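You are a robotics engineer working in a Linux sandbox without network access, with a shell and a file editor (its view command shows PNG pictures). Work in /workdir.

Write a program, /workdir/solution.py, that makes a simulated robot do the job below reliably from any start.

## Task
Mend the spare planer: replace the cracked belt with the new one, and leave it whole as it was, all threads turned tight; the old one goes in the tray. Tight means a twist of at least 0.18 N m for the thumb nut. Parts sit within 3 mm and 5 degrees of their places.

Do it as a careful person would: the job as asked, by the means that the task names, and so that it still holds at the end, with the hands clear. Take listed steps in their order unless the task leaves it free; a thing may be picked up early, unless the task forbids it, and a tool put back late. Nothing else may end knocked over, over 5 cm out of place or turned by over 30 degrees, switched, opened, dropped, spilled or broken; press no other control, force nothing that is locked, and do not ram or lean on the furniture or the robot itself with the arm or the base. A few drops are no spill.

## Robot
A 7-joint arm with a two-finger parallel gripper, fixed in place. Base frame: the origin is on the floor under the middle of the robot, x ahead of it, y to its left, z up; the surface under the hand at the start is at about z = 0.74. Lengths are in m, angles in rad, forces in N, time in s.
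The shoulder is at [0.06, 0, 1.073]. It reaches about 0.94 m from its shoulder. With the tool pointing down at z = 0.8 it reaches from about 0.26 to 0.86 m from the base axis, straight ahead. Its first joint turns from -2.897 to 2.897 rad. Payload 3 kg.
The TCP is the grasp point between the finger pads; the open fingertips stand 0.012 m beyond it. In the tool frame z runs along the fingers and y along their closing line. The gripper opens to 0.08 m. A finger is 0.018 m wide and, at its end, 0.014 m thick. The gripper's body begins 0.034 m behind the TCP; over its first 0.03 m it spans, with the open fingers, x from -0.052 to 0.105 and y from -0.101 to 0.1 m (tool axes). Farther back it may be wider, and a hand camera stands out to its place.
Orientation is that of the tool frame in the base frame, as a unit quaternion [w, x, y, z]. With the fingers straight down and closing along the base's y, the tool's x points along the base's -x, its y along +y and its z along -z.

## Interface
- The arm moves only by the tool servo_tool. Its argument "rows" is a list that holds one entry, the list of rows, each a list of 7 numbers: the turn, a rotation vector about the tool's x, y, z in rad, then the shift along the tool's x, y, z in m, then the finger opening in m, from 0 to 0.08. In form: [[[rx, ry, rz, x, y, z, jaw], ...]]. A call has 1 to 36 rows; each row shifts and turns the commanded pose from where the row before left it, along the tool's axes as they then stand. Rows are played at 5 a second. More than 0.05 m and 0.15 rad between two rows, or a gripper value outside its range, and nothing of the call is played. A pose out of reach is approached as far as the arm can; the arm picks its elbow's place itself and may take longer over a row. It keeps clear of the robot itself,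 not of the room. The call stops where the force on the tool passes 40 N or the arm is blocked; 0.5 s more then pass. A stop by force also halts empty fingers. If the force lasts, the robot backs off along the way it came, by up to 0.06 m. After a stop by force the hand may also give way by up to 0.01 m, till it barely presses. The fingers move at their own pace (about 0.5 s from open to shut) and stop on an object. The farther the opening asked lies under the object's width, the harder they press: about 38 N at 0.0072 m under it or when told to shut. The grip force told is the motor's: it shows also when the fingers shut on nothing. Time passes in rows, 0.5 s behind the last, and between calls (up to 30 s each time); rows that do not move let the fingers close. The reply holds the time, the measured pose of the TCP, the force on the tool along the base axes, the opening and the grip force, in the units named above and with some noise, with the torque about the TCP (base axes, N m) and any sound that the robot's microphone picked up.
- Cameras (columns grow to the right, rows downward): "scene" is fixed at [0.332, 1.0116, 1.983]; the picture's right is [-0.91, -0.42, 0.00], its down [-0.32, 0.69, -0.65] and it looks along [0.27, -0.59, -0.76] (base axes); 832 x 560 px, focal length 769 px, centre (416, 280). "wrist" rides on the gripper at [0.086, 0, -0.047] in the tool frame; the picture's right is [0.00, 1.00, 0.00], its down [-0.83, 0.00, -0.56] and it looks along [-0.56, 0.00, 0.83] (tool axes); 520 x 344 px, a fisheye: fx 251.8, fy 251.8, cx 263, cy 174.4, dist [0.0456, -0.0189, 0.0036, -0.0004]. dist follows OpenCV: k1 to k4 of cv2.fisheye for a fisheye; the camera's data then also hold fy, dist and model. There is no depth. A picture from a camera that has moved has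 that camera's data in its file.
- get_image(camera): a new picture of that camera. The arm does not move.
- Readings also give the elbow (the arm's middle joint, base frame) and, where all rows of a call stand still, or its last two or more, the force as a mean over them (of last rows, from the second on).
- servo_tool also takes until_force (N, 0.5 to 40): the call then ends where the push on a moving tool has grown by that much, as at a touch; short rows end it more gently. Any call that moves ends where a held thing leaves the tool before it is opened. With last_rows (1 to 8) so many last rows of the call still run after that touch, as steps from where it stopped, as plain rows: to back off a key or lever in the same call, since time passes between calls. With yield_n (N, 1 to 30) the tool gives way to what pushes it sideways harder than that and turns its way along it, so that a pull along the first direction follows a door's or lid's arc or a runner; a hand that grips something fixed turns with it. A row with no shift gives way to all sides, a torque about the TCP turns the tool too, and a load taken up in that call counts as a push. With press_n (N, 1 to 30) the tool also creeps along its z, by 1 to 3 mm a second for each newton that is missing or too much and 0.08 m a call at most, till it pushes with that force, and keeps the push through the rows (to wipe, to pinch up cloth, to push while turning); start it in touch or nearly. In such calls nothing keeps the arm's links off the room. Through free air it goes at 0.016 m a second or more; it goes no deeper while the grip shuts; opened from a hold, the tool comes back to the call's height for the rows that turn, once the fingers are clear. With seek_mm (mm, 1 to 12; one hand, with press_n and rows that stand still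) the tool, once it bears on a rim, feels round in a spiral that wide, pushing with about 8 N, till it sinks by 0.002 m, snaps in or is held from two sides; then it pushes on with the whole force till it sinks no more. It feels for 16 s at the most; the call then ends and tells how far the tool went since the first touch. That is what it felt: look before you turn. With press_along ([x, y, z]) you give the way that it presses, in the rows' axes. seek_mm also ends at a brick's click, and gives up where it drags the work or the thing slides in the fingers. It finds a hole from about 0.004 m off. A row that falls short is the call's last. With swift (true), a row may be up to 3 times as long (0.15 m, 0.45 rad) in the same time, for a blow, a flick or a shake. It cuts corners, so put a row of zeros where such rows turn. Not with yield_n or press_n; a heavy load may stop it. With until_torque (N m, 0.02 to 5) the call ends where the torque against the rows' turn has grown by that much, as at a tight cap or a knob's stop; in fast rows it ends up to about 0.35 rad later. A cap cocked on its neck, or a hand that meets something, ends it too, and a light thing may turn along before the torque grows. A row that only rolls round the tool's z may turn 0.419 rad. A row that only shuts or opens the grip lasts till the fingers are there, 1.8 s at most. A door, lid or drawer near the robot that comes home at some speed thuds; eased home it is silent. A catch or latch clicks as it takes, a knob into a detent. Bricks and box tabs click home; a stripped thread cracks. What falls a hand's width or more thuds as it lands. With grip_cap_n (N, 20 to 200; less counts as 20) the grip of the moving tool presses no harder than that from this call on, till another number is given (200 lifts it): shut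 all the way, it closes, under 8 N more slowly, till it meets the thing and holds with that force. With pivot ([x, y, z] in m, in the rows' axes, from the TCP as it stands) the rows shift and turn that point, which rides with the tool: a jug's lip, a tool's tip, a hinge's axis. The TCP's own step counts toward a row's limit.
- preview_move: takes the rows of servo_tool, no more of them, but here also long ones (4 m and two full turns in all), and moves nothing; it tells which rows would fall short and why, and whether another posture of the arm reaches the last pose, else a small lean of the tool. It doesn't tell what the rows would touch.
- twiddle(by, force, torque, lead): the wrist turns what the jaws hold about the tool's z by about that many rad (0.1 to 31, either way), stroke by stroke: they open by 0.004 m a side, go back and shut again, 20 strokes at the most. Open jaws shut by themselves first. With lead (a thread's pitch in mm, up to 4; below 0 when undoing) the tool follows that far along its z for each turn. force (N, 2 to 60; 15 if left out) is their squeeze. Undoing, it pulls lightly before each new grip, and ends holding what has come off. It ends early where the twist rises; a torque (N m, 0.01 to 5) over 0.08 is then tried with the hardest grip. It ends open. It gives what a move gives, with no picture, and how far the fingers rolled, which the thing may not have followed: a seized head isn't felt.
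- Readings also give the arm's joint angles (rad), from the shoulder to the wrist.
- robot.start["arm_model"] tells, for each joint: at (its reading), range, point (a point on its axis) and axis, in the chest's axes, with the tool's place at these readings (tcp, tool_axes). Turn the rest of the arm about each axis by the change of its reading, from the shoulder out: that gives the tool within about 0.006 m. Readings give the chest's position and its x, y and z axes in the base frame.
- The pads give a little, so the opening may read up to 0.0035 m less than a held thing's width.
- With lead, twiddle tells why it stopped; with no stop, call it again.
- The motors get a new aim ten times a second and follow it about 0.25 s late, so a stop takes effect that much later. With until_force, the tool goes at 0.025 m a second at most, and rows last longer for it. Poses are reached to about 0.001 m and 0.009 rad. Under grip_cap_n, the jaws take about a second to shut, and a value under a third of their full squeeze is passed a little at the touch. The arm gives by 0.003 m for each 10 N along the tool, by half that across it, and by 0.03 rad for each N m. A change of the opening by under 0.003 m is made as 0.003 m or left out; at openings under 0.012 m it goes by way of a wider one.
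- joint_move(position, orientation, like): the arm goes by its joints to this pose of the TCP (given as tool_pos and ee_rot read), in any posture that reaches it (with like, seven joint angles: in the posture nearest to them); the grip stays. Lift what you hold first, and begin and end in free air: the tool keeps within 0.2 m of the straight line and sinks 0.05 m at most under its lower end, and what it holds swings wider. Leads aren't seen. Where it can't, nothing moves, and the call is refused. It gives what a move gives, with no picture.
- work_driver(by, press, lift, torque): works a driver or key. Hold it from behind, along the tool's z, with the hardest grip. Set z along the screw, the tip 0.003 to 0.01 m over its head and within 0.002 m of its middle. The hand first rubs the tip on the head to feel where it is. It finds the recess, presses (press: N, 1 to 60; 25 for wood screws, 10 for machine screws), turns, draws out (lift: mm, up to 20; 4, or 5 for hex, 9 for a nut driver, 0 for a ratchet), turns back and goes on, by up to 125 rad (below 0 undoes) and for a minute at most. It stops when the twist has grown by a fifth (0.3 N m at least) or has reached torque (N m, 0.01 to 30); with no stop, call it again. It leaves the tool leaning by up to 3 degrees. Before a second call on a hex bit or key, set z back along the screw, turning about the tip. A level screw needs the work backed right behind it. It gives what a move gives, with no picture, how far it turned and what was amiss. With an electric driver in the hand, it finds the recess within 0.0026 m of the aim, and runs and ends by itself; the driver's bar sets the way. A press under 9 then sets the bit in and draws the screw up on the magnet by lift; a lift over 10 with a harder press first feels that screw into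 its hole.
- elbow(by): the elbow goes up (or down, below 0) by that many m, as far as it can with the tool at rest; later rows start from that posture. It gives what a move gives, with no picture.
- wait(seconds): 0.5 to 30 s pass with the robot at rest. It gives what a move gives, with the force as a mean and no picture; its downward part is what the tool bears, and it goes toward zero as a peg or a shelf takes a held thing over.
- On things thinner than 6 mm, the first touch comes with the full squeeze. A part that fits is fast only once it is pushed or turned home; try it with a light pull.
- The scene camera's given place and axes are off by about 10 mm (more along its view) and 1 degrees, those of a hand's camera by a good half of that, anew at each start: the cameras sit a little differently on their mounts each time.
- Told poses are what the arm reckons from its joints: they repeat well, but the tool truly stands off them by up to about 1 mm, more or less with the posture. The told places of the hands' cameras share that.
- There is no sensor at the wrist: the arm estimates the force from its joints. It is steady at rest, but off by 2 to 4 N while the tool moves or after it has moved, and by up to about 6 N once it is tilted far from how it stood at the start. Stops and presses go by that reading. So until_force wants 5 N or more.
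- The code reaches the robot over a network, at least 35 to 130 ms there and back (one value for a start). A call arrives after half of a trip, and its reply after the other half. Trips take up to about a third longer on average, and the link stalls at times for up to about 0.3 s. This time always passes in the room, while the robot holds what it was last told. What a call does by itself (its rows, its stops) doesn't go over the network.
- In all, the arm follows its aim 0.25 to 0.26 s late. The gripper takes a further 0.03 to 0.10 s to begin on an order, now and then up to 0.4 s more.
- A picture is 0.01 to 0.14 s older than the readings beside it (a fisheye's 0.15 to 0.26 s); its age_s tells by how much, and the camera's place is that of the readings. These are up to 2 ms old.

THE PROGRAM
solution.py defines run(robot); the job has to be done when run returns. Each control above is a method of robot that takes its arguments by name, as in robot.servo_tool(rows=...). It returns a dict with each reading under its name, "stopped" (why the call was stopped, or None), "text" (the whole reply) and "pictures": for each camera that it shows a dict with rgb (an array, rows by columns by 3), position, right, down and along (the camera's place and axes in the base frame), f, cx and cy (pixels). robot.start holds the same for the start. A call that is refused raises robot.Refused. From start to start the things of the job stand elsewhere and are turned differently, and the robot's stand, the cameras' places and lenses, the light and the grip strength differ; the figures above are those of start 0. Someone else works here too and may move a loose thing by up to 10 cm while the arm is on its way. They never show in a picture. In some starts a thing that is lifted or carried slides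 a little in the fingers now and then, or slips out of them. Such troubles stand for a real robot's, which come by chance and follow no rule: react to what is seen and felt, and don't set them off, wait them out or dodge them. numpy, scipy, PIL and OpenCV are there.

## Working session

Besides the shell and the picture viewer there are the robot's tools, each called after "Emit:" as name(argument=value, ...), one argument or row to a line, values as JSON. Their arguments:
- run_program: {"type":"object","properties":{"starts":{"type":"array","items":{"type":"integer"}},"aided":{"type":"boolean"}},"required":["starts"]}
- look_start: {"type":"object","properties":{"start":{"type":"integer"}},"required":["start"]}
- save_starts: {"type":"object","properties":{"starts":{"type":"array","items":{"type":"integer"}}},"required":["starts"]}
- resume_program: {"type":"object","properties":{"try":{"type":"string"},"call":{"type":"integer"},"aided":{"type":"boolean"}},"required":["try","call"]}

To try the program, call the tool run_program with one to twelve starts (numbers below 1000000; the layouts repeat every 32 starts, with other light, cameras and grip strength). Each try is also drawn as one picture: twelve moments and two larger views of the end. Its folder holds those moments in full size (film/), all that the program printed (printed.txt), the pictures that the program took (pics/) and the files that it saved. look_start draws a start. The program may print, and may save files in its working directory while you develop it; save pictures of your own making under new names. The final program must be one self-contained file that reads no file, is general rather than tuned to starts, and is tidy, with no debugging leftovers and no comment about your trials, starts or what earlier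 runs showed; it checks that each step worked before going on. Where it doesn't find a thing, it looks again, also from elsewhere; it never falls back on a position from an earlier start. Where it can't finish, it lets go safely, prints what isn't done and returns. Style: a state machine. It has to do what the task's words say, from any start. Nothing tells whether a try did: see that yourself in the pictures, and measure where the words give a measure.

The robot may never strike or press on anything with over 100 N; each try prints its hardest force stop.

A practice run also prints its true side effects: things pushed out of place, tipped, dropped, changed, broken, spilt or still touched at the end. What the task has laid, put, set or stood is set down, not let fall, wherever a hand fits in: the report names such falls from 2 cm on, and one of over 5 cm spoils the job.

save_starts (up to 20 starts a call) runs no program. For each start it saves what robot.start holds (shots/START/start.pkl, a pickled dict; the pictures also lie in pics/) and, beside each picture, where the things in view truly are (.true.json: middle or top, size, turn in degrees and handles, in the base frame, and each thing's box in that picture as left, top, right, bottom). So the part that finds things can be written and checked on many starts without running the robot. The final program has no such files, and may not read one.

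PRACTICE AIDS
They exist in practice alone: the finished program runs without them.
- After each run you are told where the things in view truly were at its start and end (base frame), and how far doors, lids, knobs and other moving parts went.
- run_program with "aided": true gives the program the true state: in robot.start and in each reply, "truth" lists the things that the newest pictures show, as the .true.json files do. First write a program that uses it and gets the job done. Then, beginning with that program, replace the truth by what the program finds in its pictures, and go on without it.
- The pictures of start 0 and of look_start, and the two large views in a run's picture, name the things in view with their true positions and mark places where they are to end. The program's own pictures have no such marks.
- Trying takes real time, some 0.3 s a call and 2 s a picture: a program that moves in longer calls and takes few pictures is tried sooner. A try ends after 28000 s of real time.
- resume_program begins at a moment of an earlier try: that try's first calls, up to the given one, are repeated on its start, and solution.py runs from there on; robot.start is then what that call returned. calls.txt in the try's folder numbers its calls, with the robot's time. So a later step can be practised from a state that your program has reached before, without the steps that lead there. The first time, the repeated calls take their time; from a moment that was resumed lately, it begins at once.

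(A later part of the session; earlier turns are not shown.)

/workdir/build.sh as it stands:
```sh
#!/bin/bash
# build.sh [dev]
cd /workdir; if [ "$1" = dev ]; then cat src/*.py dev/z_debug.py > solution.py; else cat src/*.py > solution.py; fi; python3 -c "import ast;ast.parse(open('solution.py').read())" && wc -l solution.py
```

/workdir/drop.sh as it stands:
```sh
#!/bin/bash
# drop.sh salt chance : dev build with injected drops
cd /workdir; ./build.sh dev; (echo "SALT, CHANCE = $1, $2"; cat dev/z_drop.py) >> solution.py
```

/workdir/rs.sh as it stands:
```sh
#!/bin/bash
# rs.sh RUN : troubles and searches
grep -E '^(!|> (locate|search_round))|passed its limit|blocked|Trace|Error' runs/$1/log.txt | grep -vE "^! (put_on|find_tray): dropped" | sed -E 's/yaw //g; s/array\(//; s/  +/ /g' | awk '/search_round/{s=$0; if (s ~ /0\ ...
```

```bash
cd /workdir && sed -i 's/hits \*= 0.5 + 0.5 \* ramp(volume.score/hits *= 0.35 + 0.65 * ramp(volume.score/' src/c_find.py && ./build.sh
```

```text
1934 solution.py
```

```bash
cd /workdir && (timeout 550 python3 dev/t_search.py "belt cover" all > /tmp/cov.txt 2>&1 & timeout 550 python3 dev/t_search.py "cracked belt" all > /tmp/old.txt 2>&1; wait); cat /tmp/cov.txt; echo; cat /tmp/old.txt
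```

```text
4 26_start2 240 + far (1, 0) 0.99 near (1, 1) 0.99 was 0.99 [-168. -131.   12.] 0 4s
7 26_start30 100 + far (1, 3) 0.92 near (1, 1) 0.91 was 0.92 [ -2.  -3. 173.] 0 4s
10 26_start30 264 + far (1, 1) 0.95 near (1, 1) 0.96 was 0.96 [-116.  -95.   12.] 0 4s
13 26_start7 107 + far (2, 0) 0.98 near (2, 0) 0.98 was 0.97 [-166. -117.   12.] 0 4s
17 26_start7 276 + far (1, 3) 0.96 near (1, 1) 0.94 was 0.94 [-162. -118.   12.] 0 4s
21 27_start0 108 + far (0, 1) 0.91 near (0, 1) 0.91 was 0.91 [  0.  -3. 168.] 0 4s
40 27_start1 192 - far (1138, 179) 0.44 near (1139, 10) 0.55 was 0.52   5s
41 27_start1 210 - far (1137, 103) 0.32 near (999, 99) 0.00 was 0.48   3s
45 27_start1 274 - far (999, 99) 0.00 was 0.42   1s
46 27_start1 297 - far (1139, 9) 0.56 near (1140, 9) 0.52 was 0.52   5s
47 27_start1 491 - far (1113, 178) 0.40 near (1164, 89) 0.47 was 0.54   4s
55 27_start3 171 + far (2, 4) 0.92 near (1, 1) 0.94 was 0.94 [-298. -116.   12.] 0 3s
60 27_start3 368 + far (2, 2) 0.97 near (1, 0) 0.97 was 0.97 [-191.  -58.   12.] 0 4s
73 27_start5 189 + far (1, 0) 0.95 near (1, 0) 0.94 was 0.94 [  1.  -3. 168.] 0 4s
86 27_start6 102 + far (1, 0) 0.94 near (1, 0) 0.96 was 0.96 [-185. -123.   12.] 0 4s
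101 27_start8 136 + far (1, 0) 0.96 near (1, 0) 0.96 was 0.96 [-154. -118.   12.] 0 4s
105 27_start8 302 + far (1, 1) 0.95 near (1, 0) 0.95 was 0.95 [-153. -114.   12.] 0 4s
108 27_start9 104 + far (1, 1) 0.95 near (1, 0) 0.95 was 0.96 [-141.  -73.   12.] 0 4s
111 27_start9 258 + far (2, 0) 0.92 near (1, 0) 0.93 was 0.93 [  3. -12. 180.] 15 4s
114 28_start0 102 + far (1, 1) 0.71 near (1, 1) 0.73 was 0.73 [-130.  -21.   12.] 180 4s
116 28_start0 224 + far (1, 1) 0.72 near (1, 1) 0.77 was 0.77 [-169.  -69.   12.] 180 4s
117 28_start0 263 + far (1, 2) 0.97 near (0, 0) 0.98 was 0.98 [-188. -145.   12.] 0 4s
124 28_start10 134 + far (2, 2) 0.89 near (2, 2) 0.88 was 0.88 [  2.  -2. 168.] 0 4s
128 28_start10 342 - far (1, 1) 0.72 near (1, 0) 0.72 was 0.72   4s
129 28_start10 369 + far (1, 1) 0.70 near (1, 0) 0.72 was 0.72 [-257.  -31.   12.] 180 4s
130 28_start10 435 + far (2, 0) 0.68 near (1, 1) 0.66 was 0.66 [-148. -140.   12.] 180 3s
131 28_start10 478 + far (1, 2) 0.74 near (1, 1) 0.71 was 0.71 [-102.  -54.   12.] 180 4s
132 28_start10 505 + far (135, 2) 0.69 near (134, 1) 0.81 was 0.81 [-102.  -54.   12.] 180 3s
133 28_start10 544 + far (81, 1) 0.93 near (81, 1) 0.94 was 0.94 [-250.  -92.   12.] 0 4s
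134 28_start10 566 + far (1, 1) 0.95 near (1, 1) 0.98 was 0.98 [-250.  -92.   12.] 0 4s
137 28_start11 102 + far (1, 1) 0.64 near (1, 1) 0.66 was 0.66 [-127.  -26.   12.] 180 4s
152 28_start12 102 - far (999, 99) 0.00 was 0.46   1s
153 28_start12 120 - far (999, 99) 0.00 was 0.46   1s
155 28_start12 147 - far (1193, 44) 0.47 near (1163, 46) 0.42 was 0.43   4s
157 28_start12 174 - far (1208, 53) 0.38 near (1229, 20) 0.47 was 0.49   4s
158 28_start12 192 - far (1023, 54) 0.46 near (999, 99) 0.00 was 0.46   3s
168 28_start13 340 - far (999, 99) 0.76 near (999, 99) 0.77 was 0.77   4s
169 28_start13 371 + far (2, 1) 0.69 near (1, 0) 0.81 was 0.81 [-216. -136.   12.] 180 4s
170 28_start13 411 + far (2, 1) 0.94 near (2, 1) 0.94 was 0.94 [-162. -113.   12.] 0 3s
175 28_start4 126 - far (999, 99) 0.73 near (999, 99) 0.76 was 0.77   5s
190 28_start4 624 - far (999, 99) 0.67 near (999, 99) 0.75 was 0.75   4s
191 28_start4 663 - far (999, 99) 0.71 near (999, 99) 0.73 was 0.73   3s
192 28_start4 690 - far (999, 99) 0.72 near (999, 99) 0.76 was 0.76   3s
194 28_start4 771 - far (999, 99) 0.81 near (999, 99) 0.64 was 0.84   4s
195 28_start4 790 - far (999, 99) 0.62 near (999, 99) 0.72 was 0.75   4s
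196 28_start4 809 - far (999, 99) 0.51 near (999, 99) 0.00 was 0.67   3s
197 28_start4 828 - far (999, 99) 0.70 near (999, 99) 0.55 was 0.87   4s
198 28_start4 847 - far (999, 99) 0.60 near (999, 99) 0.52 was 0.97   4s
205 28_start6 102 - far (412, 115) 0.30 near (427, 1) 0.26 was 0.55   3s
206 28_start6 120 - far (1, 0) 0.67 near (0, 0) 0.93 was 0.93   4s

14 26_start7 136 + far (2, 1) 0.98 near (1, 1) 0.96 was 0.95 [  31. -271.   10.] 0 5s
22 27_start0 163 + far (1, 4) 0.78 near (1, 2) 0.70 was 0.63 [  1.  -4. 167.] 0 5s
23 27_start0 181 + far (1, 5) 0.70 near (1, 2) 0.70 was 0.57 [  1.  -4. 167.] 0 4s
29 27_start0 280 - far (309, 87) 0.41 near (999, 99) 0.00 was 0.45   3s
56 27_start3 201 + far (1, 0) 0.89 near (1, 0) 0.90 was 0.85 [ -15. -108.  170.] 13 5s
65 27_start4 136 - far (999, 99) 0.84 near (999, 99) 0.85 was 0.8   5s
74 27_start5 244 + far (1, 2) 0.60 near (999, 99) 0.00 was 0.15 [   2. -131.  155.] 30 3s
75 27_start5 262 + far (159, 16) 0.37 near (203, 27) 0.27 was 0.32 [   2. -131.  155.] 30 4s
76 27_start5 280 + far (2, 1) 0.81 near (999, 99) 0.00 was 0.28 [   2. -131.  155.] 30 3s
79 27_start5 334 - far (213, 10) 0.46 near (999, 99) 0.00 was 0.46   3s
80 27_start5 352 - far (363, 26) 0.34 near (455, 20) 0.37 was 0.42   4s
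87 27_start6 132 + far (1, 0) 0.91 near (83, 1) 0.27 was 0.33 [ -38. -202.   12.] 20 5s
88 27_start6 150 + far (1, 0) 0.85 was 0.0 [ -38. -202.   12.] 20 2s
98 27_start6 618 - far (1, 0) 0.81 near (1, 0) 0.85 was 0.65   4s
102 27_start8 166 + far (2, 1) 0.74 near (1, 1) 0.75 was 0.68 [  1.  -3. 167.] 0 4s
103 27_start8 184 + far (2, 3) 0.80 near (1, 0) 0.77 was 0.7 [  1.  -3. 167.] 0 4s
109 27_start9 138 + far (1, 1) 0.90 near (1, 0) 0.90 was 0.86 [ -53. -281.   32.] 23 4s
115 28_start0 139 - far (999, 99) 0.95 near (999, 99) 0.96 was 0.96   4s
125 28_start10 196 + far (1, 1) 0.95 near (1, 1) 0.88 was 0.94 [-153.  -88.   23.] 20 3s
138 28_start11 139 + far (5, 34) 0.43 near (3, 32) 0.38 was 0.4 [-76. -18.  16.] 138 4s
139 28_start11 157 + far (9, 38) 0.50 near (4, 31) 0.41 was 0.54 [-76. -18.  16.] 138 4s
140 28_start11 175 + far (18, 21) 0.45 near (1, 25) 0.35 was 0.32 [-76. -18.  16.] 138 4s
142 28_start11 211 - far (223, 36) 0.39 near (235, 36) 0.32 was 0.6   4s
144 28_start11 247 - far (341, 42) 0.26 near (999, 99) 0.00 was 0.51   3s
146 28_start11 274 - far (999, 99) 0.00 was 0.44   1s
148 28_start11 312 - far (999, 99) 0.00 was 0.57   1s
176 28_start4 163 - far (999, 99) 0.99 near (999, 99) 1.00 was 1.0   4s
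177 28_start4 190 - far (999, 99) 0.98 near (999, 99) 0.99 was 0.99   4s
178 28_start4 217 - far (999, 99) 0.99 near (999, 99) 0.99 was 0.99   4s
179 28_start4 244 - far (999, 99) 0.99 near (999, 99) 0.99 was 1.0   4s
180 28_start4 275 - far (999, 99) 0.99 near (999, 99) 0.99 was 0.99   4s
181 28_start4 302 - far (999, 99) 0.99 near (999, 99) 0.99 was 0.99   4s
182 28_start4 329 - far (999, 99) 0.99 near (999, 99) 1.00 was 1.0   4s
183 28_start4 356 - far (999, 99) 0.99 near (999, 99) 0.99 was 0.99   4s
184 28_start4 387 - far (999, 99) 0.99 near (999, 99) 1.00 was 1.0   4s
185 28_start4 414 - far (999, 99) 1.00 near (999, 99) 0.99 was 0.99   4s
186 28_start4 441 - far (999, 99) 0.99 near (999, 99) 0.99 was 0.99   4s
200 28_start5 133 + far (3, 4) 0.65 near (2, 0) 0.91 was 0.91 [-224.  -80.   22.] 162 4s
201 28_start5 176 + far (2, 0) 0.94 near (2, 0) 0.98 was 0.98 [   6. -285.   10.] 180 4s
```

```bash
cd /workdir && cat dev/t_s5.py; python3 dev/t_s5.py 194 195 197 2>&1 | tail
```

```text
exec(open('dev/t_search.py').read().split("if __name__=='__main__':\n    name")[0])
C=cases(RUNS); ims=[]
for i in map(int,sys.argv[1:]):
    c=C[i]; b,part,fx,pt,vs=setup(c); pose,bk=find_part(vs[:3],part,pt,.18,fx)
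    if len(vs)>3 and part is b.nut: pose,bk=find_part(vs,part,place(pose,part.middle),.08,fx); vs=vs[3:]
    print(i,round(bk,2),(place(inverse(b.cradle)@pose,part.middle)*1e3).round(),np.degrees(tilt_of(pose)).round(),[tuple(np.round(tally(v,part.shape,pose))) for v in vs[:3]])
    for v in vs[:3]:
        a=plain(v,2)
        for rim,e in part.shape.edges(place(inverse(pose),v.eye)):
            for p in v.project(place(pose,e[:,:3])): cv2.circle(a,tuple(((p+.5)*2).astype(int)),1,(0,0,255),-1)
        ims.append(crop(a,v,place(pose,part.middle),100,2).copy())
cv2.imwrite('v/a.png',mont(ims,6))
194 0.81 [ -68. -236.   92.] 157.0 [(76.0, 103.0), (83.0, 103.0), (83.0, 103.0)]
195 0.62 [   7. -289.   51.] 26.0 [(76.0, 104.0), (75.0, 104.0), (72.0, 104.0)]
197 0.7 [ -42. -272.   66.] 96.0 [(76.0, 106.0), (72.0, 106.0), (71.0, 106.0)]
```

View /workdir/v/a.png

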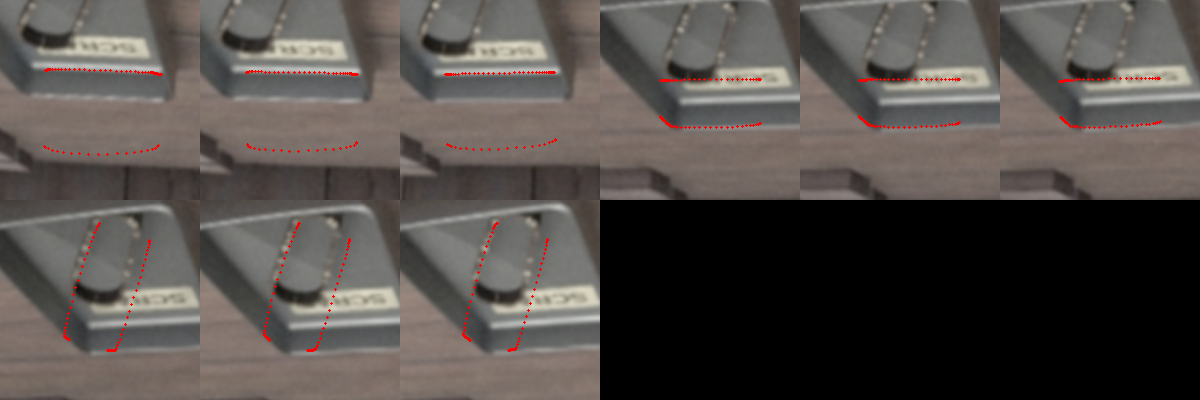

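Emit:
run_program(
  starts=[32,33,34],
  aided=false,
)

```text
start 32: the program ran to its end; ended at 736 s after 241 calls; force stops 0; side effects: none; picture: runs/030_start32/film.png
truly, at the start (base frame, m): belt middle [0.705, 0.337, 0.746], turned 142.0 degrees; belt cover middle [0.694, 0.03, 0.908], turned -76.0 degrees; thumb nut middle [0.693, 0.033, 0.928], turned -90.0 degrees; service scrap top [0.718, -0.26, 0.744], turned -88.0 degrees; spare planer middle [0.742, 0.015, 0.846], turned -90.0 degrees
truly, at the end (base frame, m): belt cover middle [0.693, 0.031, 0.908], turned -76.0 degrees; thumb nut middle [0.692, 0.034, 0.928], turned 123.0 degrees; cracked belt middle [0.723, -0.28, 0.75], turned 3.0 degrees; service scrap top [0.718, -0.26, 0.744], turned -88.0 degrees; spare planer middle [0.741, 0.017, 0.846], turned -90.0 degrees
Trouble in "lay the belt cover aside": the part has slipped out of the fingers
The planer has its new belt.

start 33: the program ran to its end; ended at 740 s after 265 calls; force stops 0; side effects: none; picture: runs/030_start33/film.png
truly, at the start (base frame, m): belt middle [0.797, 0.268, 0.746], turned -174.0 degrees; belt cover middle [0.744, 0.03, 0.908], turned -76.0 degrees; thumb nut middle [0.743, 0.033, 0.928], turned -90.0 degrees; service scrap top [0.768, -0.26, 0.744], turned -88.0 degrees
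truly, at the end (base frame, m): belt cover middle [0.743, 0.03, 0.908], turned -75.0 degrees; thumb nut middle [0.743, 0.033, 0.928], turned 120.0 degrees; cracked belt middle [0.773, -0.279, 0.75], turned 4.0 degrees; service scrap top [0.769, -0.26, 0.744], turned -88.0 degrees; spare planer middle [0.792, 0.016, 0.846], turned -89.0 degrees
The planer has its new belt.

start 34: the program ran to its end; ended at 735 s after 261 calls; force stops 0; side effects: none; picture: runs/030_start34/film.png
truly, at the start (base frame, m): belt middle [0.393, 0.8, 0.746], turned -90.0 degrees; belt cover middle [0.505, 0.547, 0.908], turned -31.0 degrees; thumb nut middle [0.502, 0.548, 0.928], turned -45.0 degrees; service scrap top [0.727, 0.359, 0.744], turned -43.0 degrees
truly, at the end (base frame, m): belt cover middle [0.504, 0.547, 0.908], turned -30.0 degrees; thumb nut middle [0.502, 0.548, 0.928], turned 167.0 degrees; cracked belt middle [0.743, 0.347, 0.75], turned 47.0 degrees; service scrap top [0.727, 0.359, 0.744], turned -43.0 degrees; spare planer middle [0.549, 0.571, 0.846], turned -45.0 degrees
The planer has its new belt.
```

```bash
cd /workdir && cp solution.py dev/baseline_030.py && ls runs/030_start32 runs/030_start32/film && cat runs/030_start32/printed.txt && tail -25 runs/030_start32/calls.txt | cut -c1-220
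```

```text
runs/030_start32:
calls.txt
film
film.png
pics
printed.txt
solution.py

runs/030_start32/film:
00_0s.png
01_23s.png
02_44s.png
03_63s.png
04_86s.png
05_167s.png
06_287s.png
07_339s.png
08_399s.png
09_471s.png
10_641s.png
11_736s.png
Trouble in "lay the belt cover aside": the part has slipped out of the fingers
The planer has its new belt.
217 504.0 s servo_tool
218 505.8 s servo_tool
219 506.8 s servo_tool
220 510.6 s servo_tool
221 511.6 s wait
222 511.7 s get_image
223 513.2 s servo_tool
224 515.4 s servo_tool
225 519.2 s servo_tool
226 580.0 s twiddle
227 640.6 s twiddle
228 675.3 s twiddle
229 717.9 s twiddle
230 718.7 s servo_tool
231 720.5 s servo_tool
232 724.1 s servo_tool
233 725.2 s wait
234 725.2 s get_image
235 728.6 s servo_tool
236 729.7 s wait
237 729.8 s get_image
238 733.2 s servo_tool
239 734.3 s wait
240 734.4 s get_image
241 736.2 s servo_tool
```

View /workdir/runs/030_start32/film.png

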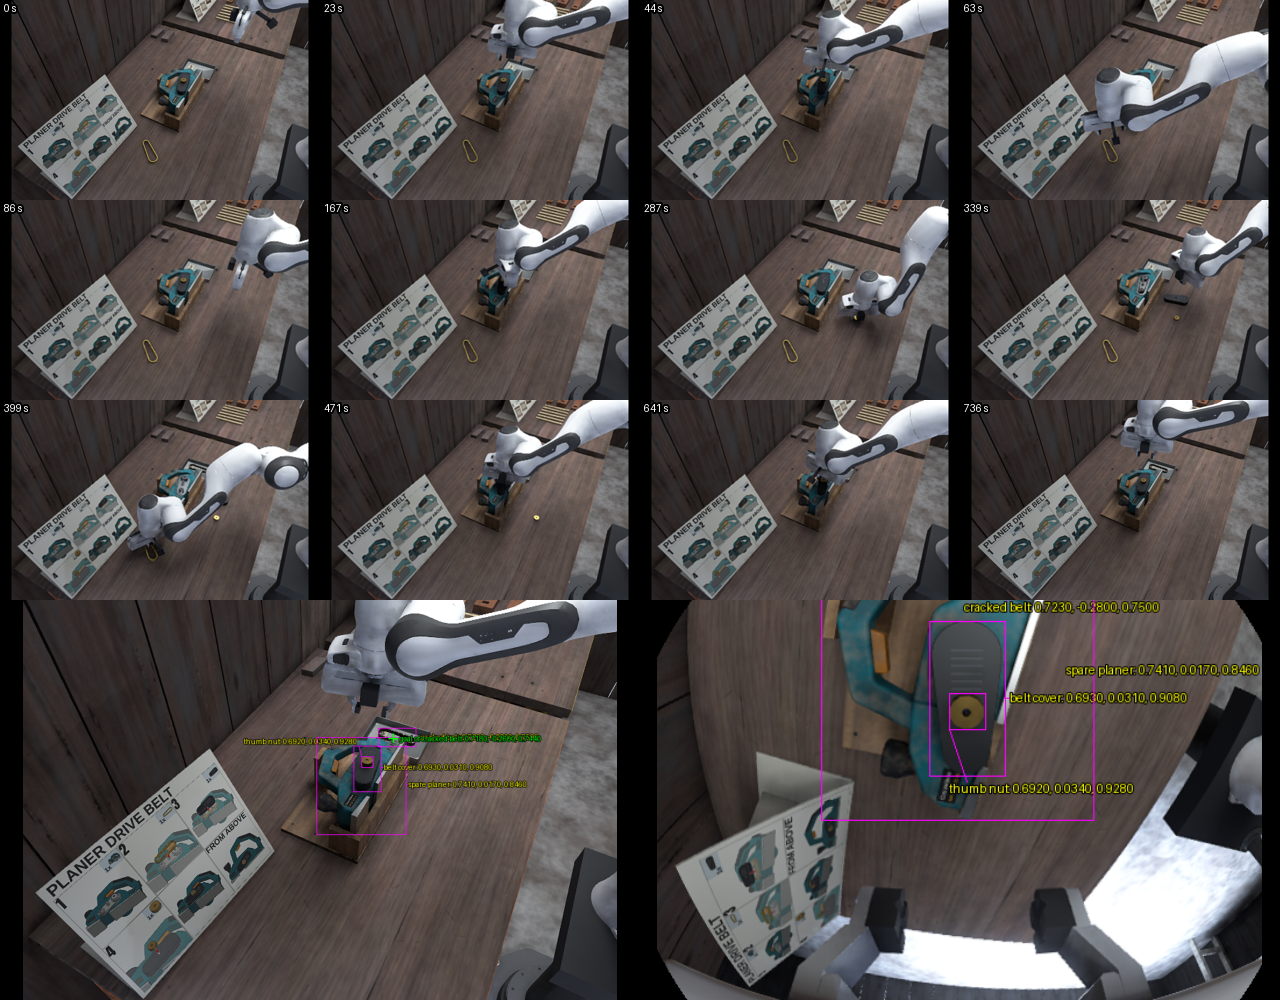

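```bash
cd /workdir && ./drop.sh 2 0.45
```

```text
2017 solution.py
```

Emit:
run_program(
  starts=[4,11,12,14,15,16,17,18],
  aided=true,
)

```text
start 4: the program ran to its end; ended at 914 s after 377 calls; force stops 0; side effects: none; picture: runs/031_start4/film.png
truly, at the start (base frame, m): belt middle [0.51, 0.622, 0.746], turned -150.0 degrees; belt cover middle [0.646, 0.476, 0.908], turned -31.0 degrees; thumb nut middle [0.644, 0.478, 0.928], turned -45.0 degrees; service scrap top [0.868, 0.288, 0.744], turned -43.0 degrees
truly, at the end (base frame, m): belt cover middle [0.646, 0.476, 0.908], turned -31.0 degrees; thumb nut middle [0.643, 0.477, 0.928], turned 126.0 degrees; cracked belt middle [0.851, 0.276, 0.75], turned 93.0 degrees; service scrap top [0.862, 0.287, 0.744], turned -43.0 degrees; spare planer middle [0.69, 0.5, 0.846], turned -45.0 degrees
injected drop: thumb nut
Trouble in "lay the thumb nut aside": dropped
injected drop: new belt
Trouble in "put the new belt on the pulleys": dropped
The planer has its new belt.

start 11: the program ran to its end; ended at 878 s after 356 calls; force stops 0; side effects: none; picture: runs/031_start11/film.png
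truly, at the start (base frame, m): belt middle [0.71, 0.247, 0.746], turned -175.0 degrees; belt cover middle [0.744, -0.07, 0.908], turned -76.0 degrees; thumb nut middle [0.743, -0.067, 0.928], turned -90.0 degrees; service scrap top [0.768, -0.36, 0.744], turned -88.0 degrees
truly, at the end (base frame, m): belt cover middle [0.743, -0.07, 0.908], turned -75.0 degrees; thumb nut middle [0.742, -0.067, 0.928], turned -63.0 degrees; cracked belt middle [0.763, -0.381, 0.75], turned 2.0 degrees; service scrap top [0.769, -0.36, 0.744], turned -88.0 degrees; spare planer middle [0.791, -0.085, 0.846], turned -90.0 degrees
injected drop: new belt
Trouble in "put the new belt on the pulleys": dropped
injected drop: belt cover
Trouble in "put the belt cover back": dropped
injected drop: thumb nut
Trouble in "put the thumb nut on its stud": dropped
The planer has its new belt.

start 12: the program ran to its end; ended at 780 s after 300 calls; force stops 0; side effects: none; picture: runs/031_start12/film.png
truly, at the start (base frame, m): belt middle [0.584, 0.086, 0.746], turned -30.0 degrees; belt cover middle [0.694, -0.12, 0.908], turned -76.0 degrees; thumb nut middle [0.693, -0.117, 0.928], turned -90.0 degrees; service scrap top [0.718, -0.41, 0.744], turned -88.0 degrees
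truly, at the end (base frame, m): belt cover middle [0.693, -0.12, 0.908], turned -76.0 degrees; thumb nut middle [0.692, -0.117, 0.928], turned 135.0 degrees; cracked belt middle [0.72, -0.429, 0.75], turned 2.0 degrees; service scrap top [0.718, -0.41, 0.744], turned -88.0 degrees; spare planer middle [0.741, -0.135, 0.846], turned -90.0 degrees
injected drop: belt cover
Trouble in "lay the belt cover aside": dropped
injected drop: belt cover
Trouble in "put the belt cover back": dropped
The planer has its new belt.

start 14: the program ran to its end; ended at 872 s after 334 calls; force stops 0; side effects: none; picture: runs/031_start14/film.png
truly, at the start (base frame, m): belt middle [0.793, 0.273, 0.746], turned 125.0 degrees; belt cover middle [0.744, -0.02, 0.908], turned -76.0 degrees; thumb nut middle [0.743, -0.017, 0.928], turned -90.0 degrees; service scrap top [0.768, -0.31, 0.744], turned -88.0 degrees
truly, at the end (base frame, m): belt cover middle [0.743, -0.02, 0.908], turned -76.0 degrees; thumb nut middle [0.743, -0.017, 0.928], turned 99.0 degrees; cracked belt middle [0.786, -0.314, 0.75], turned -29.0 degrees; service scrap top [0.768, -0.31, 0.744], turned -88.0 degrees; spare planer middle [0.792, -0.035, 0.846], turned -90.0 degrees
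injected drop: thumb nut
Trouble in "lay the thumb nut aside": dropped
injected drop: cracked belt
Trouble in "lay the cracked belt in the tray": dropped
injected drop: new belt
Trouble in "put the new belt on the pulleys": dropped
The planer has its new belt.

start 15: the program ran to its end; ended at 1077 s after 446 calls; force stops 0; side effects: none; picture: runs/031_start15/film.png
truly, at the start (base frame, m): belt middle [0.679, 0.426, 0.746], turned 36.0 degrees; belt cover middle [0.744, 0.03, 0.908], turned -76.0 degrees; thumb nut middle [0.743, 0.033, 0.928], turned -90.0 degrees; service scrap top [0.768, -0.26, 0.744], turned -88.0 degrees
truly, at the end (base frame, m): belt cover middle [0.743, 0.03, 0.908], turned -76.0 degrees; thumb nut middle [0.743, 0.032, 0.928], turned 14.0 degrees; cracked belt middle [0.774, -0.28, 0.75], turned 2.0 degrees; service scrap top [0.768, -0.26, 0.744], turned -88.0 degrees; spare planer middle [0.792, 0.015, 0.846], turned -90.0 degrees
injected drop: belt cover
Trouble in "take off the belt cover": dropped
Trouble in "put the new belt on the pulleys": the new belt has moved in the fingers
Trouble in "put the new belt on the pulleys": the new belt has moved in the fingers
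injected drop: thumb nut
Trouble in "put the thumb nut on its stud": dropped
Trouble in "put the thumb nut on its stud": the thumb nut has moved in the fingers
Trouble in "put the thumb nut on its stud": the part has slipped out of the fingers
The planer has its new belt.

start 16: the program ran to its end; ended at 932 s after 378 calls; force stops 0; side effects: none; picture: runs/031_start16/film.png
truly, at the start (base frame, m): belt middle [0.748, 0.352, 0.746], turned 161.0 degrees; belt cover middle [0.794, -0.02, 0.908], turned -76.0 degrees; thumb nut middle [0.793, -0.017, 0.928], turned -90.0 degrees; service scrap top [0.818, -0.31, 0.744], turned -88.0 degrees
truly, at the end (base frame, m): belt cover middle [0.793, -0.021, 0.908], turned -76.0 degrees; thumb nut middle [0.793, -0.018, 0.928], turned -24.0 degrees; cracked belt middle [0.799, -0.312, 0.75], turned -29.0 degrees; service scrap top [0.818, -0.31, 0.744], turned -88.0 degrees; spare planer middle [0.842, -0.035, 0.846], turned -90.0 degrees
injected drop: cracked belt
Trouble in "lay the cracked belt in the tray": dropped
injected drop: thumb nut
Trouble in "put the thumb nut on its stud": dropped
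The planer has its new belt.

start 17: the program ran to its end; ended at 820 s after 296 calls; force stops 0; side effects: none; picture: runs/031_start17/film.png
truly, at the start (base frame, m): belt middle [0.818, 0.107, 0.746], turned -68.0 degrees; belt cover middle [0.694, -0.12, 0.908], turned -76.0 degrees; thumb nut middle [0.693, -0.117, 0.928], turned -90.0 degrees; service scrap top [0.718, -0.41, 0.744], turned -88.0 degrees
truly, at the end (base frame, m): belt cover middle [0.693, -0.12, 0.908], turned -76.0 degrees; thumb nut middle [0.692, -0.117, 0.928], turned 91.0 degrees; cracked belt middle [0.72, -0.429, 0.75], turned 2.0 degrees; service scrap top [0.718, -0.41, 0.744], turned -88.0 degrees; spare planer middle [0.741, -0.135, 0.846], turned -90.0 degrees
Trouble in "lay the belt cover aside": the part has slipped out of the fingers
Trouble in "put the thumb nut on its stud": the part has slipped out of the fingers
The planer has its new belt.

start 18: the program ran to its end; ended at 751 s after 267 calls; force stops 0; side effects: none; picture: runs/031_start18/film.png
truly, at the start (base frame, m): belt middle [0.604, 0.151, 0.746], turned 79.0 degrees; belt cover middle [0.744, 0.03, 0.908], turned -76.0 degrees; thumb nut middle [0.743, 0.033, 0.928], turned -90.0 degrees; service scrap top [0.768, -0.26, 0.744], turned -88.0 degrees; spare planer middle [0.792, 0.015, 0.846], turned -90.0 degrees
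truly, at the end (base frame, m): belt cover middle [0.743, 0.029, 0.908], turned -76.0 degrees; thumb nut middle [0.742, 0.032, 0.928], turned -141.0 degrees; cracked belt middle [0.759, -0.279, 0.75], turned 3.0 degrees; service scrap top [0.768, -0.26, 0.744], turned -88.0 degrees; spare planer middle [0.791, 0.015, 0.846], turned -90.0 degrees
injected drop: thumb nut
Trouble in "lay the thumb nut aside": dropped
The planer has its new belt.
```

```bash
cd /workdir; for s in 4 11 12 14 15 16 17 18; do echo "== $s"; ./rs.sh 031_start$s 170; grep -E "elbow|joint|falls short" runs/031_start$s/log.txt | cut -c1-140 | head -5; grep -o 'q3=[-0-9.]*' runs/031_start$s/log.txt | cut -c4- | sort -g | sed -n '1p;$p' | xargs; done
```

```text
== 4
> locate ('new belt', '[tilt 0.0]', False, 'TRUTH off [-2 0 0] tilt 0 in cradle [ 9 195 6]')
! DROP thumb nut at [-108. -6. 157.]
> locate ('thumb nut', '[tilt 90.6]', False, 'TRUTH off [-2 1 0] tilt 90 in cradle [-118 -17 12]')
> locate ('new belt', '[tilt 0.0]', False, 'TRUTH off [-2 0 0] tilt 0 in cradle [-181 272 6]')
! DROP new belt at [-130. 60. 142.]
> locate ('new belt', '[tilt 0.0]', False, 'TRUTH off [-1 0 0] tilt 0 in cradle [-141 61 6]')
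> locate ('new belt', '[tilt 0.0]', False, 'TRUTH off [-1 0 0] tilt 0 in cradle [-198 52 6]')
> locate ('belt cover', '[tilt 0.0]', False, 'TRUTH off [-1 1 0] tilt 0 in cradle [-234 -79 12]')
  #258 elbow  {'by': 0.3} t=567.7 p=[0.6193, 0.4743, 0.9759] F=[-0.4, -1.1, -0.4] w=0.0139 q3=0.39 out of reach, approached as far as the ar
  #346 elbow  {'by': 0.3} t=699.9 p=[0.4822, 0.344, 0.795] F=[1.9, -1.5, -2.8] w=0.0456 q3=-0.91 out of reach, approached as far as the arm 
-0.94 0.97
== 11
> locate ('new belt', '[tilt 0.0]', False, 'TRUTH off [0 0 0] tilt 0 in cradle [-31 314 6]')
! DROP new belt at [-130. 73. 126.]
> locate ('new belt', '[tilt 0.0]', False, 'TRUTH off [0 0 0] tilt 0 in cradle [-133 72 6]')
> locate ('new belt', '[tilt 0.0]', False, 'TRUTH off [0 0 0] tilt 0 in cradle [-184 71 6]')
! DROP belt cover at [-155. -122. 126.]
> locate ('belt cover', '[tilt 0.0]', False, 'TRUTH off [0 0 0] tilt 0 in cradle [-172 -129 12]')
! DROP thumb nut at [-151. -6. 146.]
> locate ('thumb nut', '[tilt 0.0]', False, 'TRUTH off [ 0 -1 0] tilt 0 in cradle [-160 -5 7]')
  #188 elbow  {'by': 0.3} t=465.6 p=[0.4927, 0.0302, 0.9396] F=[3.2, 0.2, 0.7] w=0.0799 q3=0.93 out of reach, approached as far as the arm c
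  #192 elbow  {'by': 0.3} t=472.4 p=[0.52, 0.0715, 0.9401] F=[1.0, 1.0, 2.1] w=0.0799 q3=1.26 out of reach, approached as far as the arm can
  #193 elbow  {'by': 0.3} t=473.2 p=[0.52, 0.0715, 0.9401] F=[1.0, 0.9, 2.2] w=0.0799 q3=1.26 out of reach, approached as far as the arm can
  #195 joint  {'position': [0.5045591319650337, 0.0697651645629521, 1.12], 'like': [0.15566156471717454, -0.3, 0, 2.2, 0, 1.3, 0], 'orientat
  #324 elbow  {'by': 0.3} t=668.4 p=[0.5757, -0.0896, 0.8757] F=[0.8, 2.1, -0.8] w=0.0314 q3=0.54 out of reach, approached as far as the arm
-0.48 1.26
== 12
> locate ('new belt', '[tilt 0.0]', False, 'TRUTH off [-1 -1 0] tilt 0 in cradle [-108 204 6]')
! DROP belt cover at [-102. -80. 176.]
> search_round ('belt cover', 108, [-115., -90.]), None, 0.0)
> locate ('belt cover', '[tilt 0.0]', False, 'TRUTH off [0 0 0] tilt 0 in cradle [-335 -36 12]')
> locate ('new belt', '[tilt 0.0]', False, 'TRUTH off [0 0 0] tilt 0 in cradle [-181 163 6]')
! DROP belt cover at [-187. -16. 119.]
> locate ('belt cover', '[tilt 0.0]', False, 'TRUTH off [-1 0 0] tilt 0 in cradle [-276 -32 12]')
-0.61 0.89
== 14
> locate ('new belt', '[tilt 0.0]', False, 'TRUTH off [-1 1 0] tilt 0 in cradle [ 51 289 6]')
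! DROP thumb nut at [-40. -3. 213.]
> locate ('thumb nut', '[tilt 0.0]', False, 'TRUTH off [-1 1 0] tilt 0 in cradle [-80 101 7]')
! DROP cracked belt at [-160. -142. 122.]
> locate ('cracked belt', '[tilt 0.1]', False, 'TRUTH off [0 1 0] tilt 0 in cradle [-160 -133 31]')
! DROP new belt at [-179. 158. 122.]
> locate ('new belt', '[tilt 0.0]', False, 'TRUTH off [0 1 0] tilt 0 in cradle [-175 163 6]')
  #233 elbow  {'by': 0.3} t=501.6 p=[0.7241, -0.0031, 0.9749] F=[-1.3, -0.2, -0.2] w=0.0139 q3=0.35 out of reach, approached as far as the a
  #288 elbow  {'by': 0.3} t=589.7 p=[0.5776, -0.0267, 0.7977] F=[0.6, -0.1, 0.1] w=0.0235 q3=1.00 out of reach, approached as far as the arm
  #300 elbow  {'by': 0.3} t=600.2 p=[0.5323, -0.0275, 0.7957] F=[0.5, -0.5, 0.1] w=0.0444 q3=1.10 out of reach, approached as far as the arm
  #310 elbow  {'by': 0.3} t=617.4 p=[0.5781, -0.0257, 0.7899] F=[-0.8, 0.8, 0.3] w=0.0249 q3=0.21 out of reach, approached as far as the arm
-0.35 1.40
== 15
> locate ('new belt', '[tilt 0.0]', False, 'TRUTH off [-1 -1 0] tilt 0 in cradle [-62 394 6]')
! DROP belt cover at [ 0. -0. 173.]
> locate ('belt cover', '[tilt 0.2]', True, 'TRUTH off [-1 -1 0] tilt 0 in cradle [ 2 -2 168]')
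! put_on: the new belt has moved in the fingers
! put_on: the new belt has moved in the fingers
! DROP thumb nut at [ 0. 0. 207.]
> locate ('thumb nut', '[tilt 0.5]', True, 'TRUTH off [-1 0 1] tilt 0 in cradle [ 1 0 194]')
! put_on: the thumb nut has moved in the fingers
! put_on: the part has slipped out of the fingers
> locate ('thumb nut', '[tilt 0.0]', False, 'TRUTH off [-1 -1 0] tilt 0 in cradle [-111 -8 7]')
-0.44 0.74
== 16
> locate ('new belt', '[tilt 0.0]', False, 'TRUTH off [ 0 -1 0] tilt 0 in cradle [-43 371 6]')
! DROP cracked belt at [-167. -96. 121.]
> locate ('cracked belt', '[tilt 23.1]', False, 'TRUTH off [ 0 -1 -1] tilt 23 in cradle [-168 -96 27]')
! DROP thumb nut at [-14. -1. 219.]
> locate ('thumb nut', '[tilt 180.0]', False, 'TRUTH off [ 0 -1 1] tilt 180 in cradle [-123 -28 7]')
> locate ('thumb nut', '[tilt 90.4]', False, 'TRUTH off [ 0 -1 0] tilt 90 in cradle [-168 -15 12]')
> locate ('thumb nut', '[tilt 0.0]', False, 'TRUTH off [1 0 0] tilt 0 in cradle [-174 -26 7]')
  #288 elbow  {'by': 0.3} t=639.9 p=[0.6102, -0.0601, 0.8108] F=[-2.0, -1.1, -1.6] w=0.0453 q3=0.53 out of reach, approached as far as the a
  #328 elbow  {'by': 0.3} t=693.0 p=[0.6073, -0.0654, 0.8077] F=[-1.5, -0.8, -0.4] w=0.0446 q3=0.35 out of reach, approached as far as the a
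-0.71 0.95
== 17
> locate ('new belt', '[tilt 0.0]', False, 'TRUTH off [-1 1 0] tilt 0 in cradle [126 224 6]')
> locate ('belt cover', '[tilt 0.0]', False, 'TRUTH off [0 0 0] tilt 0 in cradle [-181 -135 12]')
! put_on: the part has slipped out of the fingers
> search_round ('thumb nut', 238, [-165., -7.]), '[tilt 90.6]', 0.75)
> locate ('thumb nut', '[tilt 90.6]', False, 'TRUTH off [0 0 0] tilt 90 in cradle [-145 -50 12]')
  #240 elbow  {'by': 0.3} t=575.1 p=[0.5363, -0.1794, 0.8764] F=[-0.5, -1.0, 0.2] w=0.0 q3=0.77 out of reach, approached as far as the arm c
-0.55 1.06
== 18
> locate ('new belt', '[tilt 0.0]', False, 'TRUTH off [0 1 0] tilt 0 in cradle [-138 118 6]')
! DROP thumb nut at [-163. -8. 121.]
> locate ('thumb nut', '[tilt 0.0]', False, 'TRUTH off [-1 1 0] tilt 0 in cradle [-154 -8 7]')
> locate ('new belt', '[tilt 0.0]', False, 'TRUTH off [0 1 0] tilt 0 in cradle [-183 121 6]')
-0.29 0.85
```

```bash
cd /workdir && for s in 4 11 12 14 15 16 17 18; do echo "== $s"; sed -n '/=== tighten_nut/,$p' runs/031_start$s/log.txt | grep -E "twidd|is_seated" | sed -E "s/'force': 30, //; s/, 'lead': 1.0//" | cut -c1-330; done
```

```text
== 4
  #362 twidd  {'by': 31, 'torque': 0.35} t=788.1 p=[0.6421, 0.4794, 0.9413] F=[0.3, -0.4, 1.0] w=0.0388 q3=-0.27 fingers rolled: 17.802 strokes: 7
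  #363 twidd  {'by': 31, 'torque': 0.35} t=849.1 p=[0.6426, 0.4788, 0.939] F=[-1.2, 1.7, 0.8] w=0.0374 q3=-0.15 fingers rolled: 15.533 strokes: 6
  #364 twidd  {'by': 31, 'torque': 0.35} t=884.0 p=[0.642, 0.4788, 0.9384] F=[-0.2, -1.8, -0.1] w=0.0367 q3=0.22 fingers rolled: 4.8 strokes: 4 stopped: the twist at the wrist rose to the torque asked for
  #365 twidd  {'by': 6.283185307179586, 'torque': 0.35} t=895.4 p=[0.642, 0.4788, 0.9383] F=[-0.1, -0.3, -1.4] w=0.0374 q3=0.22 fingers rolled: 0.035 strokes: 2 stopped: the twist at the wrist rose to the torque asked for
> is_seated ('thumb nut', True, '[641.5 477.8 921.1 yaw 149.2 tilt 0.0]', '[641.6 478.0 921.0 yaw 149.3 tilt 0.0]')
== 11
  #340 twidd  {'by': 31, 'torque': 0.35} t=753.7 p=[0.7422, -0.0673, 0.9392] F=[1.6, 0.8, -0.6] w=0.0393 q3=-0.27 fingers rolled: 17.628 strokes: 7
  #341 twidd  {'by': 31, 'torque': 0.35} t=814.5 p=[0.7425, -0.0668, 0.9364] F=[2.2, 1.4, -0.1] w=0.0393 q3=-0.38 fingers rolled: 16.057 strokes: 6
  #342 twidd  {'by': 31, 'torque': 0.35} t=848.4 p=[0.7427, -0.0671, 0.9354] F=[2.0, 2.1, 1.2] w=0.0396 q3=0.02 fingers rolled: 4.782 strokes: 4 stopped: the twist at the wrist rose to the torque asked for
  #344 twidd  {'by': 6.283185307179586, 'torque': 0.35} t=860.3 p=[0.7428, -0.0669, 0.9364] F=[2.2, 2.2, -1.7] w=0.0376 q3=0.01 fingers rolled: 0.035 strokes: 2 stopped: the twist at the wrist rose to the torque asked for
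> is_seated ('thumb nut', True, '[742.0 -67.2 920.9 yaw 104.7 tilt 0.0]', '[741.7 -67.3 921.0 yaw 104.7 tilt 0.0]')
== 12
  #285 twidd  {'by': 31, 'torque': 0.35} t=654.0 p=[0.6918, -0.1185, 0.9403] F=[-0.7, 1.4, -0.9] w=0.0374 q3=-0.20 fingers rolled: 17.628 strokes: 7
  #286 twidd  {'by': 31, 'torque': 0.35} t=714.8 p=[0.6927, -0.1176, 0.9389] F=[-0.5, 1.7, -0.7] w=0.0374 q3=-0.61 fingers rolled: 16.232 strokes: 6
  #287 twidd  {'by': 31, 'torque': 0.35} t=749.0 p=[0.6922, -0.1176, 0.9383] F=[-0.9, 2.1, 1.0] w=0.0367 q3=-0.07 fingers rolled: 4.346 strokes: 4 stopped: the twist at the wrist rose to the torque asked for
  #288 twidd  {'by': 6.283185307179586, 'torque': 0.35} t=760.8 p=[0.6922, -0.1176, 0.9382] F=[-1.0, 0.4, 1.9] w=0.0374 q3=-0.08 fingers rolled: 0.017 strokes: 2 stopped: the twist at the wrist rose to the torque asked for
> is_seated ('thumb nut', True, '[691.3 -117.3 921.1 yaw 104.1 tilt 0.0]', '[691.6 -117.2 921.0 yaw 104.1 tilt 0.0]')
== 14
  #317 twidd  {'by': 31, 'torque': 0.35} t=694.3 p=[0.742, -0.0173, 0.9395] F=[-1.7, -0.3, -0.5] w=0.0365 q3=-0.29 fingers rolled: 17.628 strokes: 7
  #318 twidd  {'by': 31, 'torque': 0.35} t=754.6 p=[0.7429, -0.017, 0.9382] F=[-2.3, -0.3, 0.0] w=0.0377 q3=-0.35 fingers rolled: 15.882 strokes: 6
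  #319 twidd  {'by': 31, 'torque': 0.35} t=788.7 p=[0.7429, -0.0171, 0.9378] F=[-0.3, 0.0, -0.7] w=0.0377 q3=0.10 fingers rolled: 4.328 strokes: 4 stopped: the twist at the wrist rose to the torque asked for
  #320 twidd  {'by': 6.283185307179586, 'torque': 0.35} t=814.1 p=[0.7424, -0.0171, 0.9386] F=[-0.9, 0.3, -0.9] w=0.0377 q3=0.22 fingers rolled: 3.403 strokes: 4 stopped: the twist at the wrist rose to the torque asked for
  #321 twidd  {'by': 31, 'torque': 0.35} t=842.6 p=[0.7427, -0.0174, 0.9384] F=[-1.4, 0.0, -0.2] w=0.0374 q3=0.09 fingers rolled: 3.91 strokes: 4 stopped: the twist at the wrist rose to the torque asked for
  #322 twidd  {'by': 6.283185307179586, 'torque': 0.35} t=853.8 p=[0.7427, -0.0173, 0.9384] F=[-1.2, 0.3, -1.5] w=0.0377 q3=0.08 fingers rolled: 0.017 strokes: 2 stopped: the twist at the wrist rose to the torque asked for
> is_seated ('thumb nut', True, '[742.4 -16.5 921.0 yaw 104.2 tilt 0.0]', '[742.3 -16.5 921.0 yaw 104.3 tilt 0.0]')
== 15
  #427 twidd  {'by': 31, 'torque': 0.35} t=854.7 p=[0.7423, 0.0324, 0.9395] F=[2.2, 0.7, 0.1] w=0.0386 q3=-0.33 fingers rolled: 17.802 strokes: 7
  #428 twidd  {'by': 31, 'torque': 0.35} t=914.9 p=[0.7417, 0.0321, 0.9381] F=[0.0, 0.7, 1.2] w=0.0376 q3=-0.34 fingers rolled: 15.708 strokes: 6
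  #429 twidd  {'by': 31, 'torque': 0.35} t=949.8 p=[0.7424, 0.0327, 0.9386] F=[0.8, -0.9, 0.3] w=0.0367 q3=0.13 fingers rolled: 4.328 strokes: 4 stopped: the twist at the wrist rose to the torque asked for
  #430 twidd  {'by': 6.283185307179586, 'torque': 0.35} t=976.4 p=[0.7422, 0.0325, 0.9383] F=[1.0, -1.0, 0.6] w=0.0376 q3=0.13 fingers rolled: 4.136 strokes: 4 stopped: the twist at the wrist rose to the torque asked for
  #431 twidd  {'by': 31, 'torque': 0.35} t=1004.9 p=[0.7424, 0.0325, 0.9382] F=[-0.8, -0.8, 0.3] w=0.0376 q3=0.12 fingers rolled: 3.421 strokes: 4 stopped: the twist at the wrist rose to the torque asked for
  #432 twidd  {'by': 6.283185307179586, 'torque': 0.35} t=1031.8 p=[0.7418, 0.0321, 0.9377] F=[0.3, 0.7, -1.4] w=0.0378 q3=0.12 fingers rolled: 3.403 strokes: 4 stopped: the twist at the wrist rose to the torque asked for
  #433 twidd  {'by': 31, 'torque': 0.35} t=1048.2 p=[0.742, 0.0323, 0.9375] F=[1.2, -0.5, -0.1] w=0.0378 q3=-0.01 fingers rolled: 1.763 strokes: 3 stopped: the twist at the wrist rose to the torque asked for
  #434 twidd  {'by': 6.283185307179586, 'torque': 0.35} t=1059.7 p=[0.7421, 0.0323, 0.9375] F=[-0.9, 1.1, 0.7] w=0.0378 q3=-0.02 fingers rolled: 0.017 strokes: 2 stopped: the twist at the wrist rose to the torque asked for
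> is_seated ('thumb nut', True, '[741.9 31.9 921.2 yaw 104.2 tilt 0.0]', '[741.9 32.0 921.0 yaw 104.1 tilt 0.0]')
== 16
  #363 twidd  {'by': 31, 'torque': 0.35} t=805.0 p=[0.7925, -0.017, 0.9394] F=[-0.9, 0.0, 0.2] w=0.0391 q3=-0.29 fingers rolled: 17.628 strokes: 7
  #364 twidd  {'by': 31, 'torque': 0.35} t=865.1 p=[0.7926, -0.0172, 0.9365] F=[-1.3, 0.6, -0.7] w=0.0391 q3=-0.32 fingers rolled: 15.708 strokes: 6
  #365 twidd  {'by': 31, 'torque': 0.35} t=902.0 p=[0.7929, -0.0175, 0.9366] F=[-2.5, -1.0, -0.3] w=0.0397 q3=0.00 fingers rolled: 5.253 strokes: 4 stopped: the twist at the wrist rose to the torque asked for
  #366 twidd  {'by': 6.283185307179586, 'torque': 0.35} t=913.8 p=[0.7931, -0.0175, 0.9367] F=[-0.2, -0.4, -0.2] w=0.0375 q3=0.00 fingers rolled: 0.017 strokes: 2 stopped: the twist at the wrist rose to the torque asked for
> is_seated ('thumb nut', True, '[792.7 -18.6 921.1 yaw 104.6 tilt 0.0]', '[792.7 -18.5 921.0 yaw 104.6 tilt 0.0]')
== 17
  #281 twidd  {'by': 31, 'torque': 0.35} t=693.3 p=[0.6924, -0.1165, 0.9408] F=[1.6, -0.5, 1.8] w=0.0365 q3=-0.13 fingers rolled: 17.453 strokes: 7
  #282 twidd  {'by': 31, 'torque': 0.35} t=755.0 p=[0.6926, -0.116, 0.9377] F=[-0.8, -1.2, 0.7] w=0.0375 q3=-0.55 fingers rolled: 16.406 strokes: 6
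  #283 twidd  {'by': 31, 'torque': 0.35} t=789.5 p=[0.6927, -0.117, 0.9379] F=[0.8, -0.8, -0.5] w=0.0375 q3=-0.04 fingers rolled: 4.328 strokes: 4 stopped: the twist at the wrist rose to the torque asked for
  #284 twidd  {'by': 6.283185307179586, 'torque': 0.35} t=801.3 p=[0.6927, -0.117, 0.9378] F=[0.7, 0.0, 0.1] w=0.0375 q3=-0.04 fingers rolled: 0.0 strokes: 2 stopped: the twist at the wrist rose to the torque asked for
> is_seated ('thumb nut', True, '[691.6 -116.6 921.3 yaw 104.3 tilt 0.0]', '[691.5 -116.8 921.0 yaw 104.3 tilt 0.0]')
== 18
  #252 twidd  {'by': 31, 'torque': 0.35} t=628.5 p=[0.7426, 0.032, 0.9398] F=[-1.9, 0.3, 0.2] w=0.0374 q3=-0.29 fingers rolled: 17.453 strokes: 7
  #253 twidd  {'by': 31, 'torque': 0.35} t=687.8 p=[0.7414, 0.0313, 0.9374] F=[0.0, 1.3, -0.6] w=0.0374 q3=-0.29 fingers rolled: 15.708 strokes: 6
  #254 twidd  {'by': 31, 'torque': 0.35} t=721.6 p=[0.7418, 0.0315, 0.9361] F=[0.2, 0.4, -1.2] w=0.0376 q3=0.07 fingers rolled: 4.782 strokes: 4 stopped: the twist at the wrist rose to the torque asked for
  #255 twidd  {'by': 6.283185307179586, 'torque': 0.35} t=732.2 p=[0.7416, 0.0316, 0.9361] F=[-2.0, 2.0, -0.2] w=0.0376 q3=0.06 fingers rolled: 0.017 strokes: 2 stopped: the twist at the wrist rose to the torque asked for
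> is_seated ('thumb nut', True, '[741.7 32.7 921.2 yaw 104.0 tilt 0.0]', '[741.9 32.7 921.0 yaw 104.2 tilt 0.0]')
```

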